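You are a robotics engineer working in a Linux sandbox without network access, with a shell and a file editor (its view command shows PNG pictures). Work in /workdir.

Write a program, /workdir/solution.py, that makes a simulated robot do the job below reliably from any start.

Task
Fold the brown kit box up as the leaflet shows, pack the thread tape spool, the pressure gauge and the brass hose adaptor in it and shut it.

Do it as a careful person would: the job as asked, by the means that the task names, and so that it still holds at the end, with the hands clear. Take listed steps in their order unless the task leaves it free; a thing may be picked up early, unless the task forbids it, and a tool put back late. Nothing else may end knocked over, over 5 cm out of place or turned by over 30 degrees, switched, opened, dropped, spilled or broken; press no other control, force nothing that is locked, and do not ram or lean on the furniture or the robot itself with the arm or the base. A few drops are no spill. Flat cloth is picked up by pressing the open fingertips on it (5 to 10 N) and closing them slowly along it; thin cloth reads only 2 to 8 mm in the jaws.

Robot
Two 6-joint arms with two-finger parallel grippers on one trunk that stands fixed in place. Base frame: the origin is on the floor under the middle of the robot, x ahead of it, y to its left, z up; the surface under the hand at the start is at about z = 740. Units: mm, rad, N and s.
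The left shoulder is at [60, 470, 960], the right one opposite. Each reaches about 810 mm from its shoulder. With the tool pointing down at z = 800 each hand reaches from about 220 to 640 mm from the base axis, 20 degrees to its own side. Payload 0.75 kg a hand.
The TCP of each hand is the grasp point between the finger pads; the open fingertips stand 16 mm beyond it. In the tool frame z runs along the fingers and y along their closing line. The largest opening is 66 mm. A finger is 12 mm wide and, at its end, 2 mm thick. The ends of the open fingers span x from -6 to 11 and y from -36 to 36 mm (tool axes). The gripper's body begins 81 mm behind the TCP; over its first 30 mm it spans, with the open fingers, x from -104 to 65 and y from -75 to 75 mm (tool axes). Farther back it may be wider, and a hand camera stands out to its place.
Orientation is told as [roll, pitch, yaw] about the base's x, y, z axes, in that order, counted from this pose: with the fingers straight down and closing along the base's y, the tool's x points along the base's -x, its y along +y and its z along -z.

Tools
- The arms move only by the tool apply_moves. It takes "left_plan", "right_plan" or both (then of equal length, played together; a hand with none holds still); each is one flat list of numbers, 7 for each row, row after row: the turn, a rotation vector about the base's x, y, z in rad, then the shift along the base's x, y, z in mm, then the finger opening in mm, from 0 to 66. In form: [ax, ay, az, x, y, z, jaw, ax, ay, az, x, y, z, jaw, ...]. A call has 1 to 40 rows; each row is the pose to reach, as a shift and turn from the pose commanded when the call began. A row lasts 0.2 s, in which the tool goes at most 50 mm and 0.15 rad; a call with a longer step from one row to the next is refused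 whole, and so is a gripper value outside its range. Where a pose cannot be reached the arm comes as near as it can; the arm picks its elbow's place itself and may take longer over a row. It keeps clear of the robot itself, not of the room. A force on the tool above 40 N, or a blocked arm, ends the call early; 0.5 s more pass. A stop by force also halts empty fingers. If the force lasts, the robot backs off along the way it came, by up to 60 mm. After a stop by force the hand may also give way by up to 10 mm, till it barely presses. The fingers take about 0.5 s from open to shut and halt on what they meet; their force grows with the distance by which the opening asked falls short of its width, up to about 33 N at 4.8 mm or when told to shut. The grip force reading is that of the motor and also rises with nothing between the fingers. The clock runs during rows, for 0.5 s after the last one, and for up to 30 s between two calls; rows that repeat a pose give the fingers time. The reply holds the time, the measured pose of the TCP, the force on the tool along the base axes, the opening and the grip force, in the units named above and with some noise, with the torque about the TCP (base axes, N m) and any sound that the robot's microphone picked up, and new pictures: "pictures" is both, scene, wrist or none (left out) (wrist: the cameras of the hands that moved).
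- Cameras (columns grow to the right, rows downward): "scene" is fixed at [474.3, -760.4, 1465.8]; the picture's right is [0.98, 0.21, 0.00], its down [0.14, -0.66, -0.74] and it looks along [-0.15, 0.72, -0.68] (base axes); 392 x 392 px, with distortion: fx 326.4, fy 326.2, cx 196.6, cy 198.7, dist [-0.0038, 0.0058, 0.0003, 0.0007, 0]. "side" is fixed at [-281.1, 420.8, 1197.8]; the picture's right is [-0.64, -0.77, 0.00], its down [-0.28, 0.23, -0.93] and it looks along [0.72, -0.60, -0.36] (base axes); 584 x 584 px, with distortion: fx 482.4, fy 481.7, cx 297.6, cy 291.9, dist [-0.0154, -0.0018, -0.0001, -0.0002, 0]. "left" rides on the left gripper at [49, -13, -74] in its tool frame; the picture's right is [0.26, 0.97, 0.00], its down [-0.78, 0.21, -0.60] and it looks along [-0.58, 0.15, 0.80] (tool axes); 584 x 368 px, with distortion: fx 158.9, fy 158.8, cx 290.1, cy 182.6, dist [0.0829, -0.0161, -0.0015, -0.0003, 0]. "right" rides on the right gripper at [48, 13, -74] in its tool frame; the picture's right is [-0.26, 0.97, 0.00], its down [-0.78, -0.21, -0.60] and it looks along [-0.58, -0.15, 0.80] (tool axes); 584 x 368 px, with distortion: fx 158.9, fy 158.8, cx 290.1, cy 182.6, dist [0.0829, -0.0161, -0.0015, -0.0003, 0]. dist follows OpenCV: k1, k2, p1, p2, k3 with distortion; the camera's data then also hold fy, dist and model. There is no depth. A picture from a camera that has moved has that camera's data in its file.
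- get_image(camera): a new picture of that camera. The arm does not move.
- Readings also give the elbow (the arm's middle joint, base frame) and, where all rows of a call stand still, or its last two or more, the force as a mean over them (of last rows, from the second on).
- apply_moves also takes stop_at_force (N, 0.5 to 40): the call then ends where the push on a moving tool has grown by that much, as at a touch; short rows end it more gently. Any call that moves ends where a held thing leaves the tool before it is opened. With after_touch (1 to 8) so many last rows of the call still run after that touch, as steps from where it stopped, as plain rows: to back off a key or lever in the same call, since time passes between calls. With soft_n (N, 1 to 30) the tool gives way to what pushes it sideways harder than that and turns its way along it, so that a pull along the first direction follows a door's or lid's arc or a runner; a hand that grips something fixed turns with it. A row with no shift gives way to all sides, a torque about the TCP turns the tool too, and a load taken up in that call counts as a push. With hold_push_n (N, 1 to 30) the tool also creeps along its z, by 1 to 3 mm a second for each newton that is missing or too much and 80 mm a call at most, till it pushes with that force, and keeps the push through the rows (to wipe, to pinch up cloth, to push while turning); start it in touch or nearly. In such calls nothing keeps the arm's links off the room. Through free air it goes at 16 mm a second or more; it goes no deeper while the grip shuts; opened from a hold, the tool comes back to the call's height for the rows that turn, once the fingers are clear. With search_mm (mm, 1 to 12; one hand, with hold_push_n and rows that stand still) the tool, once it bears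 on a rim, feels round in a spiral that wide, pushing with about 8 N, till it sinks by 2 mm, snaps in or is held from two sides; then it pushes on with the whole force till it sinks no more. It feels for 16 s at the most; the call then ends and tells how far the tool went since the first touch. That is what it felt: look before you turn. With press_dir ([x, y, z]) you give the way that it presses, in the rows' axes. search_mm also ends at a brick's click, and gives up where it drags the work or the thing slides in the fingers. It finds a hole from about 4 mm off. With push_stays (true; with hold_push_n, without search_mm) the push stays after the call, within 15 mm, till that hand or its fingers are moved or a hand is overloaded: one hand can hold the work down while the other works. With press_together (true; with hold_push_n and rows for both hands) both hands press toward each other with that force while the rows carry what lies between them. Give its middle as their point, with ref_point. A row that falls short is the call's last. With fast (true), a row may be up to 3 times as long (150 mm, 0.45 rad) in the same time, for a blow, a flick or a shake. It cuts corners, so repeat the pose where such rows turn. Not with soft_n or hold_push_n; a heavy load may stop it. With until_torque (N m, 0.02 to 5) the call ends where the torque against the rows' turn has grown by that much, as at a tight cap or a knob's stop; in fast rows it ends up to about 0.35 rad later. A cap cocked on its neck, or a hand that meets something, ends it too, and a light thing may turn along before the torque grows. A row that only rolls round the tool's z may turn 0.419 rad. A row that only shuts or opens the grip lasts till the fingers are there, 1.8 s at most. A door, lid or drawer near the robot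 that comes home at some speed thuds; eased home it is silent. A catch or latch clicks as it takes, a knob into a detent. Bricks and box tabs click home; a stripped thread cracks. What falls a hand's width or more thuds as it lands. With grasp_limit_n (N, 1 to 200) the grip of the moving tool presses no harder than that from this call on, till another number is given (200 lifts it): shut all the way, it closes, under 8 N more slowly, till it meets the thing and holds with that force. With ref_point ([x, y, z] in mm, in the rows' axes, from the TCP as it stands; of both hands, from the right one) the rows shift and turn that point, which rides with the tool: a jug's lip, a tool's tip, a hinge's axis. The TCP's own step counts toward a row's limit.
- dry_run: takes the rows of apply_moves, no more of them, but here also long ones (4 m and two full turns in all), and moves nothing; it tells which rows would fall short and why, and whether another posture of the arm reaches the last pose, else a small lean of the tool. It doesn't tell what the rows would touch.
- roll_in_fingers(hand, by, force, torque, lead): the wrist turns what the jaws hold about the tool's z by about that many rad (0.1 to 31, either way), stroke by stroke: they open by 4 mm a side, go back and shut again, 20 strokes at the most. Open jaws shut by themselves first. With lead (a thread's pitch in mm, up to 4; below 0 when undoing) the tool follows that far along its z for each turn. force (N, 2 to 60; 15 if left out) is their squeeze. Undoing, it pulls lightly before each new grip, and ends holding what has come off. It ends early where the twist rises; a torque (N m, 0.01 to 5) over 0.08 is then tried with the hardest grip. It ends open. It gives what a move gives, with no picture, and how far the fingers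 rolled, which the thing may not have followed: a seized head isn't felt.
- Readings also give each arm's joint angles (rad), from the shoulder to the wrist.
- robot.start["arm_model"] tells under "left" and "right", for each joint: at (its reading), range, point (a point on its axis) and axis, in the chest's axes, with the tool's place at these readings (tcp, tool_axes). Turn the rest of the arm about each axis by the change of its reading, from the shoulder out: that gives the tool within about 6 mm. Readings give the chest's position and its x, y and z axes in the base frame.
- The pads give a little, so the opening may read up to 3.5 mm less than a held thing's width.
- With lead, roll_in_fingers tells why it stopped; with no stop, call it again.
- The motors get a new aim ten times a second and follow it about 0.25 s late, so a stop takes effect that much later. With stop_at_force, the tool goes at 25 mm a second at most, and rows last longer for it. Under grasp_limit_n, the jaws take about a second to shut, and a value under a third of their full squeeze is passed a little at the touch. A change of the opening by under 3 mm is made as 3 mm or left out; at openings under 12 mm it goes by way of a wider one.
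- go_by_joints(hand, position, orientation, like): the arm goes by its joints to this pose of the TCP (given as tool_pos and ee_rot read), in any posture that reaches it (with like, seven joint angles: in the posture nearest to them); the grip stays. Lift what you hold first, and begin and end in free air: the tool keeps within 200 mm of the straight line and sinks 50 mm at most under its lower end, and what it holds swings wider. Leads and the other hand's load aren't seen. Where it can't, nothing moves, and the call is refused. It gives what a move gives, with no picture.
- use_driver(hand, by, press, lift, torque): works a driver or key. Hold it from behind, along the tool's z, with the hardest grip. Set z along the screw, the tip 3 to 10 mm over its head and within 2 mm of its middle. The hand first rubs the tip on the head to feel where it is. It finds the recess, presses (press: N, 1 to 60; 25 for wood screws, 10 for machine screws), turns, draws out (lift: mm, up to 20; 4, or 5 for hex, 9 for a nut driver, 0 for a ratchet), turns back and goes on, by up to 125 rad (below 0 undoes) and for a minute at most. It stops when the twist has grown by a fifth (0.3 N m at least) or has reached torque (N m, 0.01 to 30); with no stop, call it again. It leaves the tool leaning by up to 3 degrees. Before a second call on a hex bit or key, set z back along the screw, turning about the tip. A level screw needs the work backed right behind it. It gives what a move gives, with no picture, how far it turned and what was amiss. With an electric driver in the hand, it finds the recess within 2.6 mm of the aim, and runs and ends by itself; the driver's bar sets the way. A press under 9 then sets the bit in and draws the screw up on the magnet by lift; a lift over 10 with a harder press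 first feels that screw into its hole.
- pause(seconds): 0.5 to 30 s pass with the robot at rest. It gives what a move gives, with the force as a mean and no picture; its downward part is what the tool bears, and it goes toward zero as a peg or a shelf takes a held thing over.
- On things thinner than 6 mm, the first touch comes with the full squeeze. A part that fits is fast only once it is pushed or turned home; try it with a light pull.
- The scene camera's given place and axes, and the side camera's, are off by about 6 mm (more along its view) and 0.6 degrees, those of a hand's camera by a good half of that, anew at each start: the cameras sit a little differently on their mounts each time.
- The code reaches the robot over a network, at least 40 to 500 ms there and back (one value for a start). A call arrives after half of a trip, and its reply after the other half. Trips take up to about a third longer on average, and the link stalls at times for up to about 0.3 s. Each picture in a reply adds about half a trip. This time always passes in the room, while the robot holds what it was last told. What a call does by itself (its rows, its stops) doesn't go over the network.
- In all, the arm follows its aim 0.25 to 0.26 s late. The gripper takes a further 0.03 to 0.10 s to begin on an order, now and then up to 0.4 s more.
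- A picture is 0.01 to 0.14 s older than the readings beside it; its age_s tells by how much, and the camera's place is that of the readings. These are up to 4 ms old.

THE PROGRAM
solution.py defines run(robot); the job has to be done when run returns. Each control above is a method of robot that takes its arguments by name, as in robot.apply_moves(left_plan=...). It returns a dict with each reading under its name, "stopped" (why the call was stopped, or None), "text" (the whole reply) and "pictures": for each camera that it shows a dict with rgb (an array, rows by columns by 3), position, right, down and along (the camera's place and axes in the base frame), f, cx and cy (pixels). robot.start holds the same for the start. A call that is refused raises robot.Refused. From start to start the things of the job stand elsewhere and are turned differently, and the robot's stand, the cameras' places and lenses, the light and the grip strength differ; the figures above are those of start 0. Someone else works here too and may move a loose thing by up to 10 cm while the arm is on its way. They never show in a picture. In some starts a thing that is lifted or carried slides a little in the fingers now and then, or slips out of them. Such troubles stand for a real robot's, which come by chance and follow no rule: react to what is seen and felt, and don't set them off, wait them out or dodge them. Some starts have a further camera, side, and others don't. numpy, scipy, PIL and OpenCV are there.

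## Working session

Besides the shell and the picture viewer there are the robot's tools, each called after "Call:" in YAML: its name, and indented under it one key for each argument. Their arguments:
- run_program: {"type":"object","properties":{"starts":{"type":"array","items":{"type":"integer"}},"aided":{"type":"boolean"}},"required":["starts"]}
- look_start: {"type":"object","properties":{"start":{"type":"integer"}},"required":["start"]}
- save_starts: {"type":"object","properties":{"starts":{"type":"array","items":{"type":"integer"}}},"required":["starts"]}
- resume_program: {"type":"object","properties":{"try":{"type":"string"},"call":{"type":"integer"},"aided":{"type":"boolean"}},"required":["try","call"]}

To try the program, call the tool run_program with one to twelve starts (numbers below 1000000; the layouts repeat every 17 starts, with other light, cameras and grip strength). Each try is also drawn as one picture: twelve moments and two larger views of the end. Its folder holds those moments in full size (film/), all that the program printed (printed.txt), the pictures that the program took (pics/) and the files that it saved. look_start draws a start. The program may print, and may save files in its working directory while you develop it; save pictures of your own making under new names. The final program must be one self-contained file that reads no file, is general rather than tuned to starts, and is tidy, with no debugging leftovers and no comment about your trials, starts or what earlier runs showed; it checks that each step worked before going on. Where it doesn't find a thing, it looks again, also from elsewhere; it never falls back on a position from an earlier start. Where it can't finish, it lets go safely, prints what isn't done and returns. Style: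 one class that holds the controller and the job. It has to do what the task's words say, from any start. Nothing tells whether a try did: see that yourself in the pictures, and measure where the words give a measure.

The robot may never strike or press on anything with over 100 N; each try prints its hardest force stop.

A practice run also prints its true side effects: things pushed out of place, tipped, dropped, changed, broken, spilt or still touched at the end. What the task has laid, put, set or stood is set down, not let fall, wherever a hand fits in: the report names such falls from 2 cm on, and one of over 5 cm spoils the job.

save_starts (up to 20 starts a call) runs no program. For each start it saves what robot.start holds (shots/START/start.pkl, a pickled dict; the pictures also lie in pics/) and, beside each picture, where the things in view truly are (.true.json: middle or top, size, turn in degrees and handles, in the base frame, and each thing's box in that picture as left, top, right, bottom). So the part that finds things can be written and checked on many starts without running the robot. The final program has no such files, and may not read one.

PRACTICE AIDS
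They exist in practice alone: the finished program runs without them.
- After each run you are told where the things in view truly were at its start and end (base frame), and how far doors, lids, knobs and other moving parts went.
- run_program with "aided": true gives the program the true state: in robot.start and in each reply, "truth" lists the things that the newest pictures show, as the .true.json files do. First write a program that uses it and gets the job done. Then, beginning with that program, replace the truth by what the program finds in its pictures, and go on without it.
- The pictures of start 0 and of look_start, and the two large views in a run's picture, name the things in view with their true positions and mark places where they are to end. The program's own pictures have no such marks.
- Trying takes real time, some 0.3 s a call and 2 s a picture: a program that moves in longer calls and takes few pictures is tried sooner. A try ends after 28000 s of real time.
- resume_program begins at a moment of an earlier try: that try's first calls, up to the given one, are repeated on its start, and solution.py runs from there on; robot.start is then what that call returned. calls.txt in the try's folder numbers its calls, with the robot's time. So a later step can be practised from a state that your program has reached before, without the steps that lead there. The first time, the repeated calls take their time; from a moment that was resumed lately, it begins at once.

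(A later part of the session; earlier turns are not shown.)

```bash
cd /workdir; ls; cat build.sh; wc -l part_*.py devc.py; cat part_head.py part_motion.py
```

```text
__pycache__
an.py
an2.py
an3.py
an4.py
box.py
build.sh
cal.pkl
core.py
dev.py
dev2.py
dev3.py
devc.py
fit0.py
fitfinger.py
geo.py
kin.py
mount.py
part_head.py
part_job.py
part_motion.py
part_plan.py
part_vision.py
pics
runs
shots
solution.py
start0
t1.py
t2.py
t3.py
t4.py
tools.py
trial.py
v
cd /workdir; cat part_head.py part_motion.py part_vision.py part_plan.py part_job.py > core.py
  149 part_head.py
  371 part_job.py
  167 part_motion.py
  109 part_plan.py
  214 part_vision.py
   57 devc.py
 1067 total
"""Fold the kit box, pack the spool, the gauge and the adaptor in it and shut it.

Lengths are in mm, angles of the card in degrees, everything else in radians.
The box frame lies in the middle of the base: x along its long side, y toward the lid.
"""
import cv2
import numpy as np
from scipy.sparse.csgraph import shortest_path
from scipy.spatial.transform import Rotation

HANDS = ('left', 'right')
OTHER = {'left': 'right', 'right': 'left'}
X, Y, Z = np.eye(3)
TABLE = 740.0
PLATE = (180.0, 866.0)                       # the robot's own plate reaches to this x and z
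HALF = 1.4                                   # half the thickness of the card

# The arms: links, limits, joint friction (as lag) and joint stiffness (N mm / rad).
UPPER, FORE, HAND = np.array([59.5, 0, 300.0]), 300.0, 199.7
Q_LOW = np.array([-3.05, -1.81, 0.04, -3.05, 0.15, -3.05])
Q_HIGH = np.array([3.05, 1.22, 3.10, 3.05, 2.19, 3.05])
PLAY = np.array([3.9, 11.8, 8.0, 2.7, 2.6, 5.5]) / 1000
STIFF = np.array([75, 265, 200, 55, 200, 15]) * 1000.0
DOWN = np.diag([-1.0, 1.0, -1.0])            # the tool pointing straight down
TIP = np.array([4.3, 0, 15.7])               # from the TCP to the middle of the fingertips

# The gripper as balls (x, y, z, radius) about TIP; those of a finger move with the jaw.
FINGER_BALLS = np.array([[0, 1, -5, 6], [-1, 4, -16, 9], [-2, 8, -32, 14], [-3, 13, -52, 20], [-4, 17, -76, 25]])
BODY_BALLS = np.array([[-4, -56, -110, 26], [-4, -20, -110, 28], [-4, 20, -110, 28], [-4, 56, -110, 26],
                       [44, -10, -94, 21], [44, 10, -94, 21], [-85, 0, -135, 38], [-45, 0, -140, 32],
                       [-4, 0, -150, 36], [-4, 0, -185, 38], [-4, 0, -218, 46]])
# Corners of one finger about TIP, y from its pad: at its end and 30 mm up.
FINGER_END = np.array([[4.9, 0, 0.4], [4.9, 2, 0.4], [-4.9, 2, -0.4], [-4.9, 0, -0.4]])
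FINGER_UP = np.array([[10.7, 0, -30], [10.7, 14.5, -30], [-15.6, 14.5, -30], [-15.6, 0, -30]])


def mirrored(half):
    return half + [(-x, y) for x, y in half[::-1]]


# The blank: name -> parent, a point of the crease, the way the panel lies from it, outline.
PANELS = {
    'base': (None, (0, 0), (0, 1), mirrored([(81.5, -66.6), (81.5, 66.6)])),
    'front': ('base', (0, -66.6), (0, -1), mirrored([(81.5, -117.5), (81.5, -66.6)])),
    'top': ('front', (0, -117.5), (0, -1), mirrored([(79.5, -124.4), (79.5, -117.5)])),
    'inner': ('top', (0, -124.4), (0, -1), mirrored([(77, -171.9), (79.3, -124.4)])),
    'back': ('base', (0, 66.6), (0, 1), mirrored([(80.3, 66.6), (80.3, 117.7)])),
    'lid': ('back', (0, 117.7), (0, 1), mirrored([(77.5, 117.7), (77.5, 240.6)])),
    'flap': ('lid', (0, 240.6), (0, 1), mirrored([(72.3, 240.6), (60.5, 282.6)])),
}
for end, sign in (('+', 1), ('-', -1)):
    for name, parent, crease, way, corners in (
            ('side', 'base', (81.5, 0), (1, 0), [(81.5, -63.3), (132.9, -63.3), (132.9, 63.3), (81.5, 63.3)]),
            ('front ear', 'side' + end, (0, -63.3), (0, -1),
             [(83.1, -121.4), (121, -121.4), (130.9, -101.4), (130.9, -63.3), (83.1, -63.3)]),
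            ('back ear', 'side' + end, (0, 63.3), (0, 1),
             [(83.1, 63.3), (130.9, 63.3), (130.9, 101.4), (121, 121.4), (83.1, 121.4)]),
            ('wing', 'lid', (77.3, 0), (1, 0),
             [(77.3, 122.5), (94.7, 130.8), (109.8, 150.7), (120.1, 171.2), (120.1, 216.8), (77.3, 233.5)])):
        PANELS[name + end] = (parent, (sign * crease[0], crease[1]), (sign * way[0], way[1]),
                              [(sign * x, y) for x, y in corners][::sign])
NAMES = list(PANELS)
HINGES = NAMES[1:]

# What is estimated from the pictures: the errors of arms and cameras, and the box.
SLOT, SPREAD = {}, []
for key, spread in (
        *[(hand, [.02, .015, .02, .05, .04, .045] + [2] * 3 + [1.5] * 3 + [.005] * 3) for hand in HANDS],
        *[(hand + ' here', [1.1] * 3 + [.005] * 3) for hand in HANDS],
        *[(camera, [6] * 3 + [.011] * 3) for camera in ('scene', 'side')],
        ('box', [20, 20, .1]), ('folds', [.01] * len(HINGES))):
    SLOT[key] = slice(len(SPREAD), len(SPREAD) + len(spread))
    SPREAD += spread
SPREAD = np.array(SPREAD, float)


def turn(vector):
    return Rotation.from_rotvec(vector).as_matrix()


def turn_of(matrix):
    return Rotation.from_matrix(matrix).as_rotvec()


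def about(axis, angle):
    """Rotation matrices about the y (1) or z (2) axis, for any array of angles."""
    angle = np.asarray(angle, float)
    a, b = (axis + 1) % 3, (axis + 2) % 3
    out = np.zeros(angle.shape + (3, 3))
    out[..., axis, axis] = 1
    out[..., a, a] = out[..., b, b] = np.cos(angle)
    out[..., b, a] = np.sin(angle)
    out[..., a, b] = -np.sin(angle)
    return out


def unit(v):
    return v / (np.linalg.norm(v, axis=-1, keepdims=True) + 1e-12)


def apply(matrix, v):
    return (matrix @ np.asarray(v, float)[..., None])[..., 0]


def wrap(angle):
    return (angle + np.pi) % (2 * np.pi) - np.pi


def leaning(toward, tilt, roll=0):
    """The tool tilted so that it points down and toward an azimuth, rolled first (degrees)."""
    a = np.radians(toward)
    return turn(np.radians(tilt) * np.array([np.sin(a), -np.cos(a), 0])) @ about(2, np.radians(roll)) @ DOWN


def project(view, points):
    """Pixels of points in a view; points behind the lens land far outside the picture."""
    p = (points - view['eye']) @ view['axes']
    depth = np.maximum(p[..., 2], 1e-3)
    x, y = p[..., 0] / depth, p[..., 1] / depth
    k1, k2, p1, p2, _ = view['dist']
    r2 = np.minimum(x * x + y * y, 6)
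    gain = 1 + k1 * r2 + k2 * r2 * r2
    u = (x * gain + 2 * p1 * x * y + p2 * (r2 + 2 * x * x)) * view['f'] + view['cx']
    v = (y * gain + p1 * (r2 + 2 * y * y) + 2 * p2 * x * y) * view['fy'] + view['cy']
    return np.where(((p[..., 2] < 1) | (r2 > 5))[..., None], -1e3, np.stack([u, v], -1))


def sample(image, pixels):
    pixels = np.asarray(pixels, np.float32)
    return cv2.remap(image, pixels[..., 0], pixels[..., 1], cv2.INTER_LINEAR)


def peak(values, index):
    """The offset from an index to the top of the parabola through its neighbours, row by row."""
    rows = np.arange(len(index))
    a, b, c = (values[rows, index + k] for k in (-1, 0, 1))
    return np.clip((a - c) / np.minimum(2 * (a - 2 * b + c), -1e-6), -1, 1)


# The ways to hold the tool that the planner picks from, in the box frame: (toward, tilt, roll).
STANCES = np.array([(toward, tilt, roll) for tilt in (0, 10, 20, 30, 40, 50)
                    for toward in (range(0, 360, 30) if tilt else [0]) for roll in range(0, 360, 30)], float)
STANCE_AXES = np.array([leaning(*stance) for stance in STANCES])


class Trouble(Exception):
    """A step of the job could not be done."""


class KitBoxJob:
    """The controller of both arms, what they see, and the job."""

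    def __init__(self, robot):
        self.robot = robot
        self.reading = dict(robot.start)
        self.fixed = [c for c in ('scene', 'side') if c in robot.start['pictures']]
        chest = np.array(robot.start['chest position'])
        self.shoulder = {h: chest + robot.start['arm_model'][h]['point'][1] for h in HANDS}
        self.state, self.doubt = np.zeros(len(SPREAD)), np.diag(SPREAD ** 2)
        self.mount, self.looked_from = {}, {}
        self.aim = {h: self.joints(h) for h in HANDS}
        self.command = {h: (DOWN, self.read_pose(h)[1]) for h in HANDS}
        self.jaw = {h: float(np.clip(self.reading[h + '_opening'], 0, 66)) for h in HANDS}
        self.load = {h: np.zeros(3) for h in HANDS}
        self.drift = {h: np.zeros(6) for h in HANDS}
        self.lag = {h: np.r_[0, 0, -9, np.zeros(3), 0, -.005, -.004, 0, 0, 0, -.015, 0, PLAY] for h in HANDS}
        self.lag_doubt = {h: np.diag(np.r_[[3.0] * 3, [.002] * 3, [.008] * 6, .015, .015, PLAY * .25] ** 2)
                          for h in HANDS}
        self.obstacles = np.zeros((0, 3))
        self.parts = {}
        self.holder = None

    # ---- the arms -------------------------------------------------------------------------

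    def arm_pose(self, hand, q):
        """Tool axes, TCP, elbow and wrist at joint angles q, as the robot reckons them."""
        waist = about(2, q[..., 0])
        elbow = self.shoulder[hand] + waist @ about(1, q[..., 1]) @ UPPER
        forearm = waist @ about(1, q[..., 1] + q[..., 2])
        wrist = elbow + forearm[..., 2] * FORE
        axes = forearm @ about(2, q[..., 3]) @ about(1, q[..., 4]) @ about(2, q[..., 5])
        return axes, wrist + axes[..., 2] * HAND, elbow, wrist

    def arm_joints(self, hand, axes, tcp):
        """The inverse of arm_pose, elbow up; a pose too far away puts the elbow past its limit."""
        w = tcp - axes[..., 2] * HAND - self.shoulder[hand]
        far, upper, bend = np.linalg.norm(w, axis=-1), np.linalg.norm(UPPER), np.arctan2(UPPER[0], UPPER[2])
        q0 = np.arctan2(w[..., 1], w[..., 0])
        inner = np.arccos(np.clip((far ** 2 - upper ** 2 - FORE ** 2) / (2 * upper * FORE), -1, 1))
        q1 = (np.arctan2(np.hypot(w[..., 0], w[..., 1]), w[..., 2]) - bend
              - np.arctan2(FORE * np.sin(inner), upper + FORE * np.cos(inner)))
        q2 = inner + bend - np.maximum(far - upper - FORE + 1, 0)
        m = np.swapaxes(about(2, q0) @ about(1, q1 + q2), -1, -2) @ axes
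        return np.stack([q0, q1, q2, np.arctan2(m[..., 1, 2], m[..., 0, 2]), np.arccos(np.clip(m[..., 2, 2], -1, 1)),
                         np.arctan2(m[..., 2, 1], -m[..., 2, 0])], -1)

    def jacobian(self, hand, q):
        axes, tcp, elbow, wrist = self.arm_pose(hand, q)
        waist = about(2, q[0])
        forearm = waist @ about(1, q[1] + q[2])
        spin = np.array([Z, waist[:, 1], waist[:, 1], forearm[:, 2], (forearm @ about(2, q[3]))[:, 1], axes[:, 2]])
        points = np.array([self.shoulder[hand]] * 2 + [elbow] + [wrist] * 3)
        return np.vstack([np.cross(spin, tcp - points).T, spin.T])

    def read_pose(self, hand):
        axes = Rotation.from_euler('xyz', self.reading[hand + '_ee_rot']).as_matrix() @ DOWN
        return axes, np.array(self.reading[hand + '_tool_pos'], float)

    def joints(self, hand):
        return self.arm_joints(hand, *self.read_pose(hand))

    def pose(self, hand, q=None, state=None):
        """Where the hand truly is (tool axes, fingertips) when its joints read q."""
        state = self.state if state is None else state
        error, here = state[SLOT[hand]], state[SLOT[hand + ' here']]
        axes, tcp = self.arm_pose(hand, (self.joints(hand) if q is None else q) + error[:6])[:2]
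        return axes @ turn(error[12:] + here[3:]), tcp + axes @ (TIP + error[9:12]) + error[6:9] + here[:3]

    def joints_for(self, hand, axes, tip):
        """The inverse of pose."""
        error, here = self.state[SLOT[hand]], self.state[SLOT[hand + ' here']]
        axes = axes @ turn(error[12:] + here[3:]).T
        return self.arm_joints(hand, axes, tip - axes @ (TIP + error[9:12]) - error[6:9] - here[:3]) - error[:6]

    def lag_terms(self, hand, q, drift):
        """How the command has to lead the tool, per coefficient: offset, sag and friction."""
        J = self.jacobian(hand, q)
        _, _, elbow, wrist = self.arm_pose(hand, q)
        lever = [np.hypot(*(wrist - self.shoulder[hand])[:2]) / 500, np.hypot(*(wrist - elbow)[:2]) / 300]
        return np.hstack([np.eye(6), J, J[:, 1:3] * lever, J * drift]), J

    def rows_along(self, hand, stops, step=25.0):
        """Rows (joints, jaw, force) on straight lines through stops: (axes, tip, jaw, force), None to keep."""
        now = (*self.pose(hand, self.aim[hand]), self.jaw[hand], self.load[hand])
        rows = []
        for stop in stops:
            to = tuple(a if b is None else b for a, b in zip(now, (*stop, None, None, None, None)))
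            swing = turn_of(to[0] @ now[0].T)
            count = max(1, np.linalg.norm(to[1] - now[1]) / step, np.linalg.norm(swing) / min(.11, step / 90),
                        np.linalg.norm(to[3] - now[3]) / 3)
            for t in np.linspace(0, 1, int(np.ceil(count)) + 1)[1:]:
                tip, jaw, force = (a + (b - a) * t for a, b in zip(now[1:], to[1:]))
                rows.append((self.joints_for(hand, turn(swing * t) @ now[0], tip), jaw, force))
            now = to
        return rows

    def play(self, rows, rest=1, free=True, pictures=None, **options):
        """Run rows for one hand or both; free says that they end touching nothing."""
        count = max(len(r) for r in rows.values()) + rest
        plans = {}
        for hand, own in rows.items():
            last, drift, (axes, tcp), plans[hand] = self.aim[hand], self.drift[hand], self.command[hand], []
            for q, jaw, force in own + own[-1:] * (count - len(own)):
                if (q < Q_LOW).any() or (q > Q_HIGH).any():
                    raise Trouble(f'the {hand} arm cannot reach a pose')
                drift, last = np.clip(drift + (q - last) / .002, -1, 1), q
                terms, J = self.lag_terms(hand, q, drift)
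                lead = terms @ self.lag[hand] + J @ (J[:3].T @ force / STIFF)
                want = self.arm_pose(hand, q)
                swing, shift = turn_of(turn(lead[3:]) @ want[0] @ axes.T), want[1] + lead[:3] - tcp
                axes = turn(swing * min(1, .148 / (np.linalg.norm(swing) + 1e-9))) @ axes
                tcp = tcp + shift * min(1, 49 / (np.linalg.norm(shift) + 1e-9))
                plans[hand].append((axes, tcp, jaw, q, drift, force))
        for first in range(0, count, 40):
            call = dict(options, pictures=pictures) if pictures and first + 40 >= count else dict(options)
            for hand, plan in plans.items():
                axes0, tcp0 = self.command[hand]
                call[hand + '_plan'] = [float(v) for axes, tcp, jaw, *_ in plan[first:first + 40]
                                        for v in (*turn_of(axes @ axes0.T), *(tcp - tcp0), np.clip(jaw, 0, 66))]
            reply = self.robot.apply_moves(**call)
            self.reading.update(reply)
            for hand, plan in plans.items():
                axes, tcp, self.jaw[hand], self.aim[hand], self.drift[hand], self.load[hand] = plan[:first + 40][-1]
                self.command[hand] = (axes, tcp)
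            if reply['stopped'] or 'out of reach' in reply['text']:
                for hand in plans:
                    self.lose_track(hand)
                return False
        for hand in plans:
            if free and hand != self.holder:
                self.learn_lag(hand)
        return True

    def lose_track(self, hand):
        """After a call that ended early the command is known only roughly."""
        self.aim[hand], self.command[hand] = self.joints(hand), self.read_pose(hand)
        self.drift[hand], self.load[hand] = np.zeros(6), np.zeros(3)
        self.lag[hand][:6] = 0
        self.lag_doubt[hand][:6, :6] += np.diag([8.0] * 3 + [.02] * 3) ** 2

    def learn_lag(self, hand):
        terms, J = self.lag_terms(hand, self.aim[hand], self.drift[hand])
        miss = J @ (self.aim[hand] - self.joints(hand))
        doubt = self.lag_doubt[hand]
        doubt[:6, :6] += np.diag([.4] * 3 + [.0005] * 3) ** 2
        expected = terms @ doubt @ terms.T + np.diag([.9] * 3 + [.004] * 3) ** 2
        surprise = miss @ np.linalg.solve(expected, miss)
        gain = doubt @ terms.T @ np.linalg.inv(expected * max(1, surprise / 25))
        self.lag[hand] += gain @ miss
        doubt -= gain @ terms @ doubt

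    def move(self, hand, stops, step=25.0, **how):
        """Move one hand; a hand that holds the box down leans against the push."""
        rows = {hand: self.rows_along(hand, stops, step)}
        other = OTHER[hand]
        if other == self.holder and not how.get('free', True):
            rows[other] = [(self.aim[other], self.jaw[other], np.r_[-.6 * force[:2], self.load[other][2]])
                           for _, _, force in rows[hand]]
        return self.play(rows, **how)

    def set_jaw(self, hand, jaw, **how):
        return self.play({hand: [(self.aim[hand], jaw, self.load[hand])]}, free=False, **how)


    def wait(self, seconds):
        self.reading.update(self.robot.pause(seconds=seconds))
```

```bash
cd /workdir; cat part_vision.py part_plan.py
```

```text
    # ---- the box as a model ---------------------------------------------------------------

    def box(self, state=None):
        """Axes and origin of the box frame."""
        x, y, yaw = (self.state if state is None else state)[SLOT['box']]
        return about(2, yaw), np.array([x, y, TABLE + HALF])

    def folds(self, state=None):
        return dict(zip(HINGES, (self.state if state is None else state)[SLOT['folds']]))

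    def expect(self, name, angle, spread):
        """Set what a crease is believed to stand at."""
        i = SLOT['folds'].start + HINGES.index(name)
        self.state[i] = angle
        self.doubt[i, :] = self.doubt[:, i] = 0
        self.doubt[i, i] = spread ** 2

    def loosen(self, shift, swing):
        """The box has been touched and may have slid."""
        self.doubt[SLOT['box'], SLOT['box']] += np.diag([shift, shift, swing]) ** 2

    def frames(self, folds=None, state=None):
        """For each panel: how its flat coordinates map to the room, and its crease (point, axis)."""
        folds = {**self.folds(state), **(folds or {})}
        out = {'base': (*self.box(state), np.zeros(3), np.zeros(3))}
        for name in HINGES:
            parent, point, way, _ = PANELS[name]
            axes, origin = out[parent][:2]
            point, axis = np.array([*point, 0.0]), np.array([way[1], -way[0], 0.0])
            fold = turn(axis * np.radians(folds[name]))
            out[name] = (axes @ fold, origin + axes @ (point - fold @ point), origin + axes @ point, axes @ axis)
        return out

    @staticmethod
    def rim(frames, pitch=3.5):
        """Points along the panels' outlines, with outward and face normals and the panel's number."""
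        points, outward, faces, owner = [], [], [], []
        for i, name in enumerate(NAMES):
            axes, origin = frames[name][:2]
            corners = np.array([(*c, 0) for c in PANELS[name][3]], float)
            for a, b in zip(corners, np.roll(corners, -1, 0)):
                length = np.linalg.norm(b - a)
                count = max(1, int((length - 3) / pitch))
                along = 2 + (length - 4) * (np.arange(count) + .5) / count
                points.append((a + along[:, None] * (b - a) / length) @ axes.T + origin)
                outward.append(np.tile(axes @ np.cross(b - a, Z) / length, (count, 1)))
                faces.append(np.tile(axes[:, 2], (count, 1)))
                owner.append(np.full(count, i))
        return tuple(np.concatenate(v) for v in (points, outward, faces, owner))

    @staticmethod
    def hits(frames, eye, points):
        """Per panel, at what share of the way from the eye to each point the ray meets it."""
        out = np.full((len(NAMES), len(points)), np.inf)
        for i, name in enumerate(NAMES):
            axes, origin = frames[name][:2]
            start, ray = (eye - origin) @ axes, (points - eye) @ axes
            share = -start[2] / np.where(abs(ray[:, 2]) < 1e-9, 1e-9, ray[:, 2])
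            spot = start[:2] + ray[:, :2] * share[:, None]
            corners = np.array(PANELS[name][3], float)
            normals = (np.roll(corners, -1, 0) - corners)[:, ::-1] * [1, -1]
            inside = (spot @ normals.T < (corners * normals).sum(1)).all(1) & (share > 0)
            out[i, inside] = share[inside]
        return out

    # ---- seeing ---------------------------------------------------------------------------

    def shot(self, camera, reply=None):
        """A picture, with the joints that it was taken at."""
        reply = reply or self.robot.get_image(camera=camera)
        picture = dict(reply['pictures'][camera], camera=camera)
        picture['image'] = picture['rgb'].astype(np.float32)
        u, _, v = np.linalg.svd(np.array([picture['right'], picture['down'], picture['along']]).T)
        picture['axes'], picture['eye'] = u @ v, np.array(picture['position'], float)
        picture['q'] = {h: self.joints(h) for h in HANDS}
        picture['jaws'] = {h: self.reading[h + '_opening'] for h in HANDS}
        return picture

    def view(self, shot, state=None):
        """The shot with its camera's place as now estimated."""
        state, camera = self.state if state is None else state, shot['camera']
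        if camera in HANDS:
            axes, tip = self.pose(camera, shot['q'][camera], state)
            return dict(shot, axes=axes @ self.mount[camera][0], eye=tip + axes @ self.mount[camera][1])
        error = state[SLOT[camera]]
        return dict(shot, axes=turn(error[3:]) @ shot['axes'], eye=shot['eye'] + error[:3])

    def calibrate_mounts(self):
        """Find where each hand camera sits from the outline of its own fingers."""
        shots = {h: [self.shot(h, self.robot.start)] for h in HANDS}
        for jaw in (40, 15):
            self.play({h: [(self.aim[h], jaw, self.load[h])] for h in HANDS}, rest=3, free=False, pictures='wrist')
            for hand in HANDS:
                shots[hand].append(self.shot(hand, self.reading))
        for hand in HANDS:
            axes, tcp = self.read_pose(hand)
            told = axes.T @ shots[hand][-1]['axes'], (shots[hand][-1]['eye'] - tcp) @ axes - TIP
            self.mount[hand] = self.fit_mount(shots[hand], *told)

    def fit_mount(self, shots, axes, eye):
        def placed(shot, x):
            return dict(shot, axes=turn(x[:3]) @ axes, eye=eye + x[3:])

        def misses(x):
            return np.concatenate([((project(placed(s, x), p) - m) * n).sum(1) for s, p, m, n in found])

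        x, steps = np.zeros(6), np.diag([1e-4] * 3 + [1e-2] * 3)
        prior = np.diag([.004] * 3 + [3.5] * 3) ** 2
        for reach in (22, 14, 8, 4, 2):
            found = [(s, *self.finger_edges(placed(s, x), reach)) for s in shots]
            for _ in range(4):
                miss = misses(x)
                J = np.array([(misses(x + step) - miss) / step.sum() for step in steps]).T
                sigma = max(.4, reach / 5)
                weight = 1 / (sigma ** 2 + miss ** 2) / 3
                x = x - np.linalg.solve(J.T @ (J * weight[:, None]) + np.linalg.inv(prior),
                                        J.T @ (weight * miss) + np.linalg.solve(prior, x))
        return turn(x[:3]) @ axes, eye + x[3:]

    @staticmethod
    def finger_edges(view, reach):
        a, b, a_up, b_up = np.array([[9.2, .5, 16.2], [-.6, .1, 15.2], [15, 14.5, -14], [-11.3, 3, -14]]) - TIP
        lines = [(p, q, t) for p, q, ts in ((a, b, np.linspace(.2, .8, 6)), (a, a_up, np.linspace(.08, 1, 14)),
                                            (b, b_up, np.linspace(.08, 1, 14))) for t in ts]
        pad, flip = Y * view['jaws'][view['camera']] / 2, np.array([1, -1, 1])
        points, along, middle = (np.r_[v, v * flip] for v in (
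            np.array([p + (q - p) * t + pad for p, q, t in lines]), np.array([unit(q - p) for p, q, _ in lines]),
            np.tile((a + b + a_up + b_up) / 4 + pad, (len(lines), 1))))
        pixels = project(view, points)
        normal = unit((project(view, points + along) - pixels)[:, ::-1] * [-1, 1])
        normal *= np.sign(((pixels - project(view, middle)) * normal).sum(1))[:, None]
        offsets = np.arange(-reach - 1.5, reach + 1.51, .5)
        grey = sample(view['image'].mean(2), pixels[:, None] + normal[:, None] * offsets[:, None])
        slope = (grey[:, 4:] - grey[:, :-4])[:, 1:-1]
        score = slope * (grey[:, :-6] < 65)
        best = np.clip(score.argmax(1), 1, score.shape[1] - 2)
        good = score[np.arange(len(best)), best] > 20
        found = pixels + normal * (offsets[3:-3][best] + peak(slope, best) / 2)[:, None]
        return points[good], found[good], normal[good]

    def card_edges(self, view, frames, reach):
        """Model points on the box's silhouette and where the picture shows card meeting table near them."""
        points, outward, faces, owner = self.rim(frames)
        sight = view['eye'] - points
        points = points + faces * (np.sign((sight * faces).sum(1)) * HALF * ((sight * outward).sum(1) < 0))[:, None]
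        along = np.cross(outward, faces)
        across = unit(np.cross(along, sight))
        across *= np.sign((across * outward).sum(1))[:, None]
        keep = np.all([np.isinf(self.hits(frames, view['eye'], points + across * d)).all(0) for d in (2.5, 5)], 0)
        points, along, across, owner = points[keep], along[keep], across[keep], owner[keep]
        pixels = project(view, points)
        normal = unit((project(view, points + along) - pixels)[:, ::-1] * [-1, 1])
        normal *= np.sign(((project(view, points + across) - pixels) * normal).sum(1))[:, None]
        offsets = np.arange(-reach - 3, reach + 3.01, .5)
        strip = sample(view['image'], pixels[:, None] + normal[:, None] * offsets[:, None])
        inner, outer, slope = strip[:, :-12], strip[:, 12:], strip[:, 4:-8, 0] - strip[:, 8:-4, 0]
        score = slope * ((outer[..., 1] > outer[..., 0] * 1.15) & (outer[..., 1] > 35) & (inner[..., 0] > 70)
                         & (inner[..., 0] > inner[..., 1]) & (inner[..., 0] > inner[..., 2] * 1.2))
        best = np.clip(score.argmax(1), 1, score.shape[1] - 2)
        good = score[np.arange(len(best)), best] > 15
        found = pixels + normal * (offsets[6:-6][best] + peak(slope, best) / 2)[:, None]
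        return points[good], found[good], normal[good], owner[good]

    def edge_equations(self, shot, state, frames, reach):
        """The misses of the model's edges in a shot (pixels) and how they change with the state."""
        view = self.view(shot, state)
        points, found, normal, owner = self.card_edges(view, frames, reach)
        pixels = project(view, points)
        pull = np.stack([((project(view, points + e * .01) - pixels) * normal).sum(1) * 100 for e in (X, Y, Z)], 1)
        J = np.zeros((len(points), len(state)))
        for key in (shot['camera'], shot['camera'] + ' here'):
            for i in range(len(state))[SLOT.get(key, slice(0))]:
                nudged = self.view(shot, state + np.eye(len(state))[i] * 1e-4)
                swing, shift = turn_of(nudged['axes'] @ view['axes'].T), nudged['eye'] - view['eye']
                J[:, i] = -(pull * (shift + np.cross(swing, points - view['eye']))).sum(1) * 1e4
        J[:, SLOT['box']] = np.c_[pull[:, :2], np.cross(points - frames['base'][1], pull)[:, 2]]
        for i, name in enumerate(NAMES):
            own = owner == i
            while name != 'base':
                point, axis = frames[name][2:]
                J[own, SLOT['folds'].start + HINGES.index(name)] = np.radians(
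                    np.cross(points[own] - point, pull[own]) @ axis)
                name = PANELS[name][0]
        return ((pixels - found) * normal).sum(1), J

    def fit(self, shots, reaches=(14, 8, 4, 2.5, 2)):
        """Update the whole estimate from shots of one moment; gives the number of edge points that agree."""
        for shot in shots:
            hand = shot['camera']
            if hand in HANDS:
                q, here = shot['q'][hand], SLOT[hand + ' here']
                keep = np.exp(-np.linalg.norm((q - self.looked_from.get(hand, q)) * [2, 2, 2, 1, 1, 1]) / 1.2)
                self.state[here] *= keep
                self.doubt[here, :] *= keep
                self.doubt[:, here] *= keep
                self.doubt[here, here] += np.diag(SPREAD[here] ** 2 * (1.02 - keep ** 2))
                self.looked_from[hand] = q
        prior, state = np.linalg.inv(self.doubt), self.state.copy()
        for reach in reaches:
            frames = self.frames(state=state)
            miss, J = (np.concatenate(v) for v in zip(*[
                self.edge_equations(s, state, frames, reach if s['camera'] in HANDS else max(2, reach / 2.5))
                for s in shots]))
            change = np.zeros(len(state))
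            for _ in range(5):
                weight = 1 / (max(.4, reach / 5) ** 2 + (miss + J @ change) ** 2) / 6
                total = J.T @ (J * weight[:, None]) + prior
                change = -np.linalg.solve(total, J.T @ (weight * miss) + prior @ (state - self.state))
            state += change
        agree = int((abs(miss + J @ change) < 1).sum())
        if agree >= 30:
            self.state, self.doubt = state, np.linalg.inv(total)
        return agree

    # ---- keeping clear --------------------------------------------------------------------

    def balls(self, hand, axes, tip, jaw):
        """The hand and forearm as balls (the fingers first), and the joints, for any array of poses."""
        finger = FINGER_BALLS + np.array([0, jaw / 2, 0, 0])
        own = np.r_[finger, finger * [1, -1, 1, 1], BODY_BALLS]
        q = self.joints_for(hand, axes, tip)
        elbow, wrist = (p[..., None, :] for p in self.arm_pose(hand, q)[2:])
        centres = np.concatenate([tip[..., None, :] + own[:, :3] @ np.swapaxes(axes, -1, -2),
                                  wrist + (elbow - wrist) * np.array([[.2], [.4], [.65]])], -2)
        return centres, np.r_[own[:, 3], 42, 42, 36], q

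    def body(self, hand):
        """The balls of a hand where it now is, as rows of x, y, z, radius."""
        centres, radii, _ = self.balls(hand, *self.pose(hand), self.jaw[hand])
        return np.c_[centres, radii]

    def scenery(self, folds=None):
        """Balls on what stands up from the table: the box's panels, the parts and all else."""
        points = self.rim(self.frames(folds), 14)[0]
        points = points[points[:, 2] > TABLE + 8]
        return np.r_[np.c_[points, np.full(len(points), 2)], np.c_[self.obstacles, np.full(len(self.obstacles), 10)]]

    @staticmethod
    def gap(centres, radii, others):
        if not len(others):
            return np.full(centres.shape[:-2], 1e3)
        centres = (centres - others[0, :3]).astype(np.float32)
        spots = (others[:, :3] - others[0, :3]).astype(np.float32)
        square = (centres ** 2).sum(-1)[..., None] + (spots ** 2).sum(1) - 2 * centres @ spots.T
        return ((np.sqrt(np.maximum(square, 0)) - others[:, 3].astype(np.float32)).min(-1) - radii).min(-1)

    def room(self, centres, radii, arms, scenery, touching=False):
        """The least gap to the table, the robot's plate, another arm and the scenery, which the fingers may be touching."""
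        palm = 2 * len(FINGER_BALLS)
        first = palm if touching else 0
        plate = np.hypot(np.maximum(centres[..., 0] - PLATE[0], 0), np.maximum(centres[..., 2] - PLATE[1], 0)) - radii
        return np.min([(centres[..., palm:, 2] - radii[palm:]).min(-1) - TABLE, plate.min(-1),
                       self.gap(centres, radii, arms) - 6,
                       self.gap(centres[..., first:, :], radii[first:], scenery) + 6 * touching], 0)

    def strain(self, hand, axes, tips, jaw, arms, scenery, touching):
        """What it costs to follow tips (n, k, 3) with the tool held as in axes (n, k or 1, 3, 3); inf if it can't."""
        axes = np.broadcast_to(axes, tips.shape + (3,))
        q = self.joints_for(hand, axes, tips)
        margin = np.minimum(q - Q_LOW - [0, 0, .48, 0, 0, 0], Q_HIGH - q).min(1) / [1, .35, .8, 1, .9, 1.3]
        able = (margin.min(1) > .13) & (abs(np.diff(q, axis=1, prepend=q[:, :1])).max((1, 2)) < 1.5)
        cost = np.full(len(tips), np.inf)
        for chunk in np.array_split(np.flatnonzero(able), able.sum() // 40 + 1):
            room = self.room(*self.balls(hand, axes[chunk], tips[chunk], jaw)[:2], arms, scenery, touching).min(1)
            cost[chunk] = np.where(room < 3, np.inf, (np.maximum(25 - room, 0) / 15) ** 2
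                                   + (np.maximum(.5 - margin[chunk], 0) ** 2).sum(1) * 20)
        return cost + .15 * abs(q[:, 0] - self.aim[hand]).max(1)

    def joint_line(self, hand, a, b):
        """Rows on the straight line between two postures."""
        tools, tcps = self.arm_pose(hand, np.linspace(a, b, 9))[:2]
        swings = np.linalg.norm(turn_of(tools[1:] @ np.swapaxes(tools[:-1], 1, 2)), axis=1)
        count = 8 * max(np.linalg.norm(np.diff(tcps, axis=0), axis=1).max() / 36, swings.max() / .125)
        return np.linspace(a, b, int(count) + 2)[1:]

    def route(self, hand, axes, tip, jaw):
        """Rows that lead through free air to a pose, over and around what is in the way; None if there are none."""
        arms, scenery = self.body(OTHER[hand]), self.scenery()

        def room(q):
            tools, tips = self.pose(hand, q)
            return np.minimum(self.room(*self.balls(hand, tools, tips, jaw)[:2], arms, scenery), tips[:, 2] - TABLE - 10), tips

        ends = [self.pose(hand, self.aim[hand]), (axes, tip)]
        shifts = [Z * 40, Z * 90, Z * 160, *(about(2, np.arange(6) * np.pi / 3) @ [90, 0, 70])]
        poses = ends + [self.parking(hand)] + [(a, p + s) for a, p in ends for s in shifts + [a[:, 2] * -60]]
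        stops = np.array([self.joints_for(hand, *pose) for pose in poses])
        able = ((stops > Q_LOW) & (stops < Q_HIGH)).all(1)
        if not able[1]:
            return None
        able[0] = True
        stops = stops[able]
        at_ends, places = room(stops[:2])
        cost, lines = np.linalg.norm(stops - stops[:, None], axis=2) * 5 + 1, {}
        while True:
            before, legs, node = shortest_path(cost, indices=0, return_predecessors=True)[1], [], 1
            while node > 0:
                legs.insert(0, (before[node], node))
                node = before[node]
            if node < 0:
                return None
            if all(leg in lines for leg in legs):
                return np.concatenate([lines[leg] for leg in legs])
            for leg in set(legs) - set(lines):
                lines[leg] = self.joint_line(hand, *stops[list(leg)])
                gaps, tips = room(lines[leg])
                wanted = np.minimum(22, (at_ends - 2 + .25 * np.linalg.norm(tips[:, None] - places, axis=2)).min(1))
                short = (wanted - gaps).clip(0).max()
                blocked = (gaps < np.minimum(wanted, 6) - 4).any()
                cost[leg] = np.inf if blocked else len(lines[leg]) + 1 + short ** 2 / 4

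    def travel(self, hand, axes, tip, jaw=None, **how):
        jaw = self.jaw[hand] if jaw is None else jaw
        rows = self.route(hand, axes, tip, max(jaw, self.jaw[hand]))
        if rows is None:
            raise Trouble(f'no free way for the {hand} hand')
        if not self.play({hand: [(q, jaw, np.zeros(3)) for q in rows]}, **how):
            raise Trouble(f'the {hand} hand was stopped on its way')

    def parking(self, hand):
        side = 1 if hand == 'left' else -1
        return leaning(-45 * side, 10, -45 * side), np.array([330.0, 300 * side, TABLE + 200])
```

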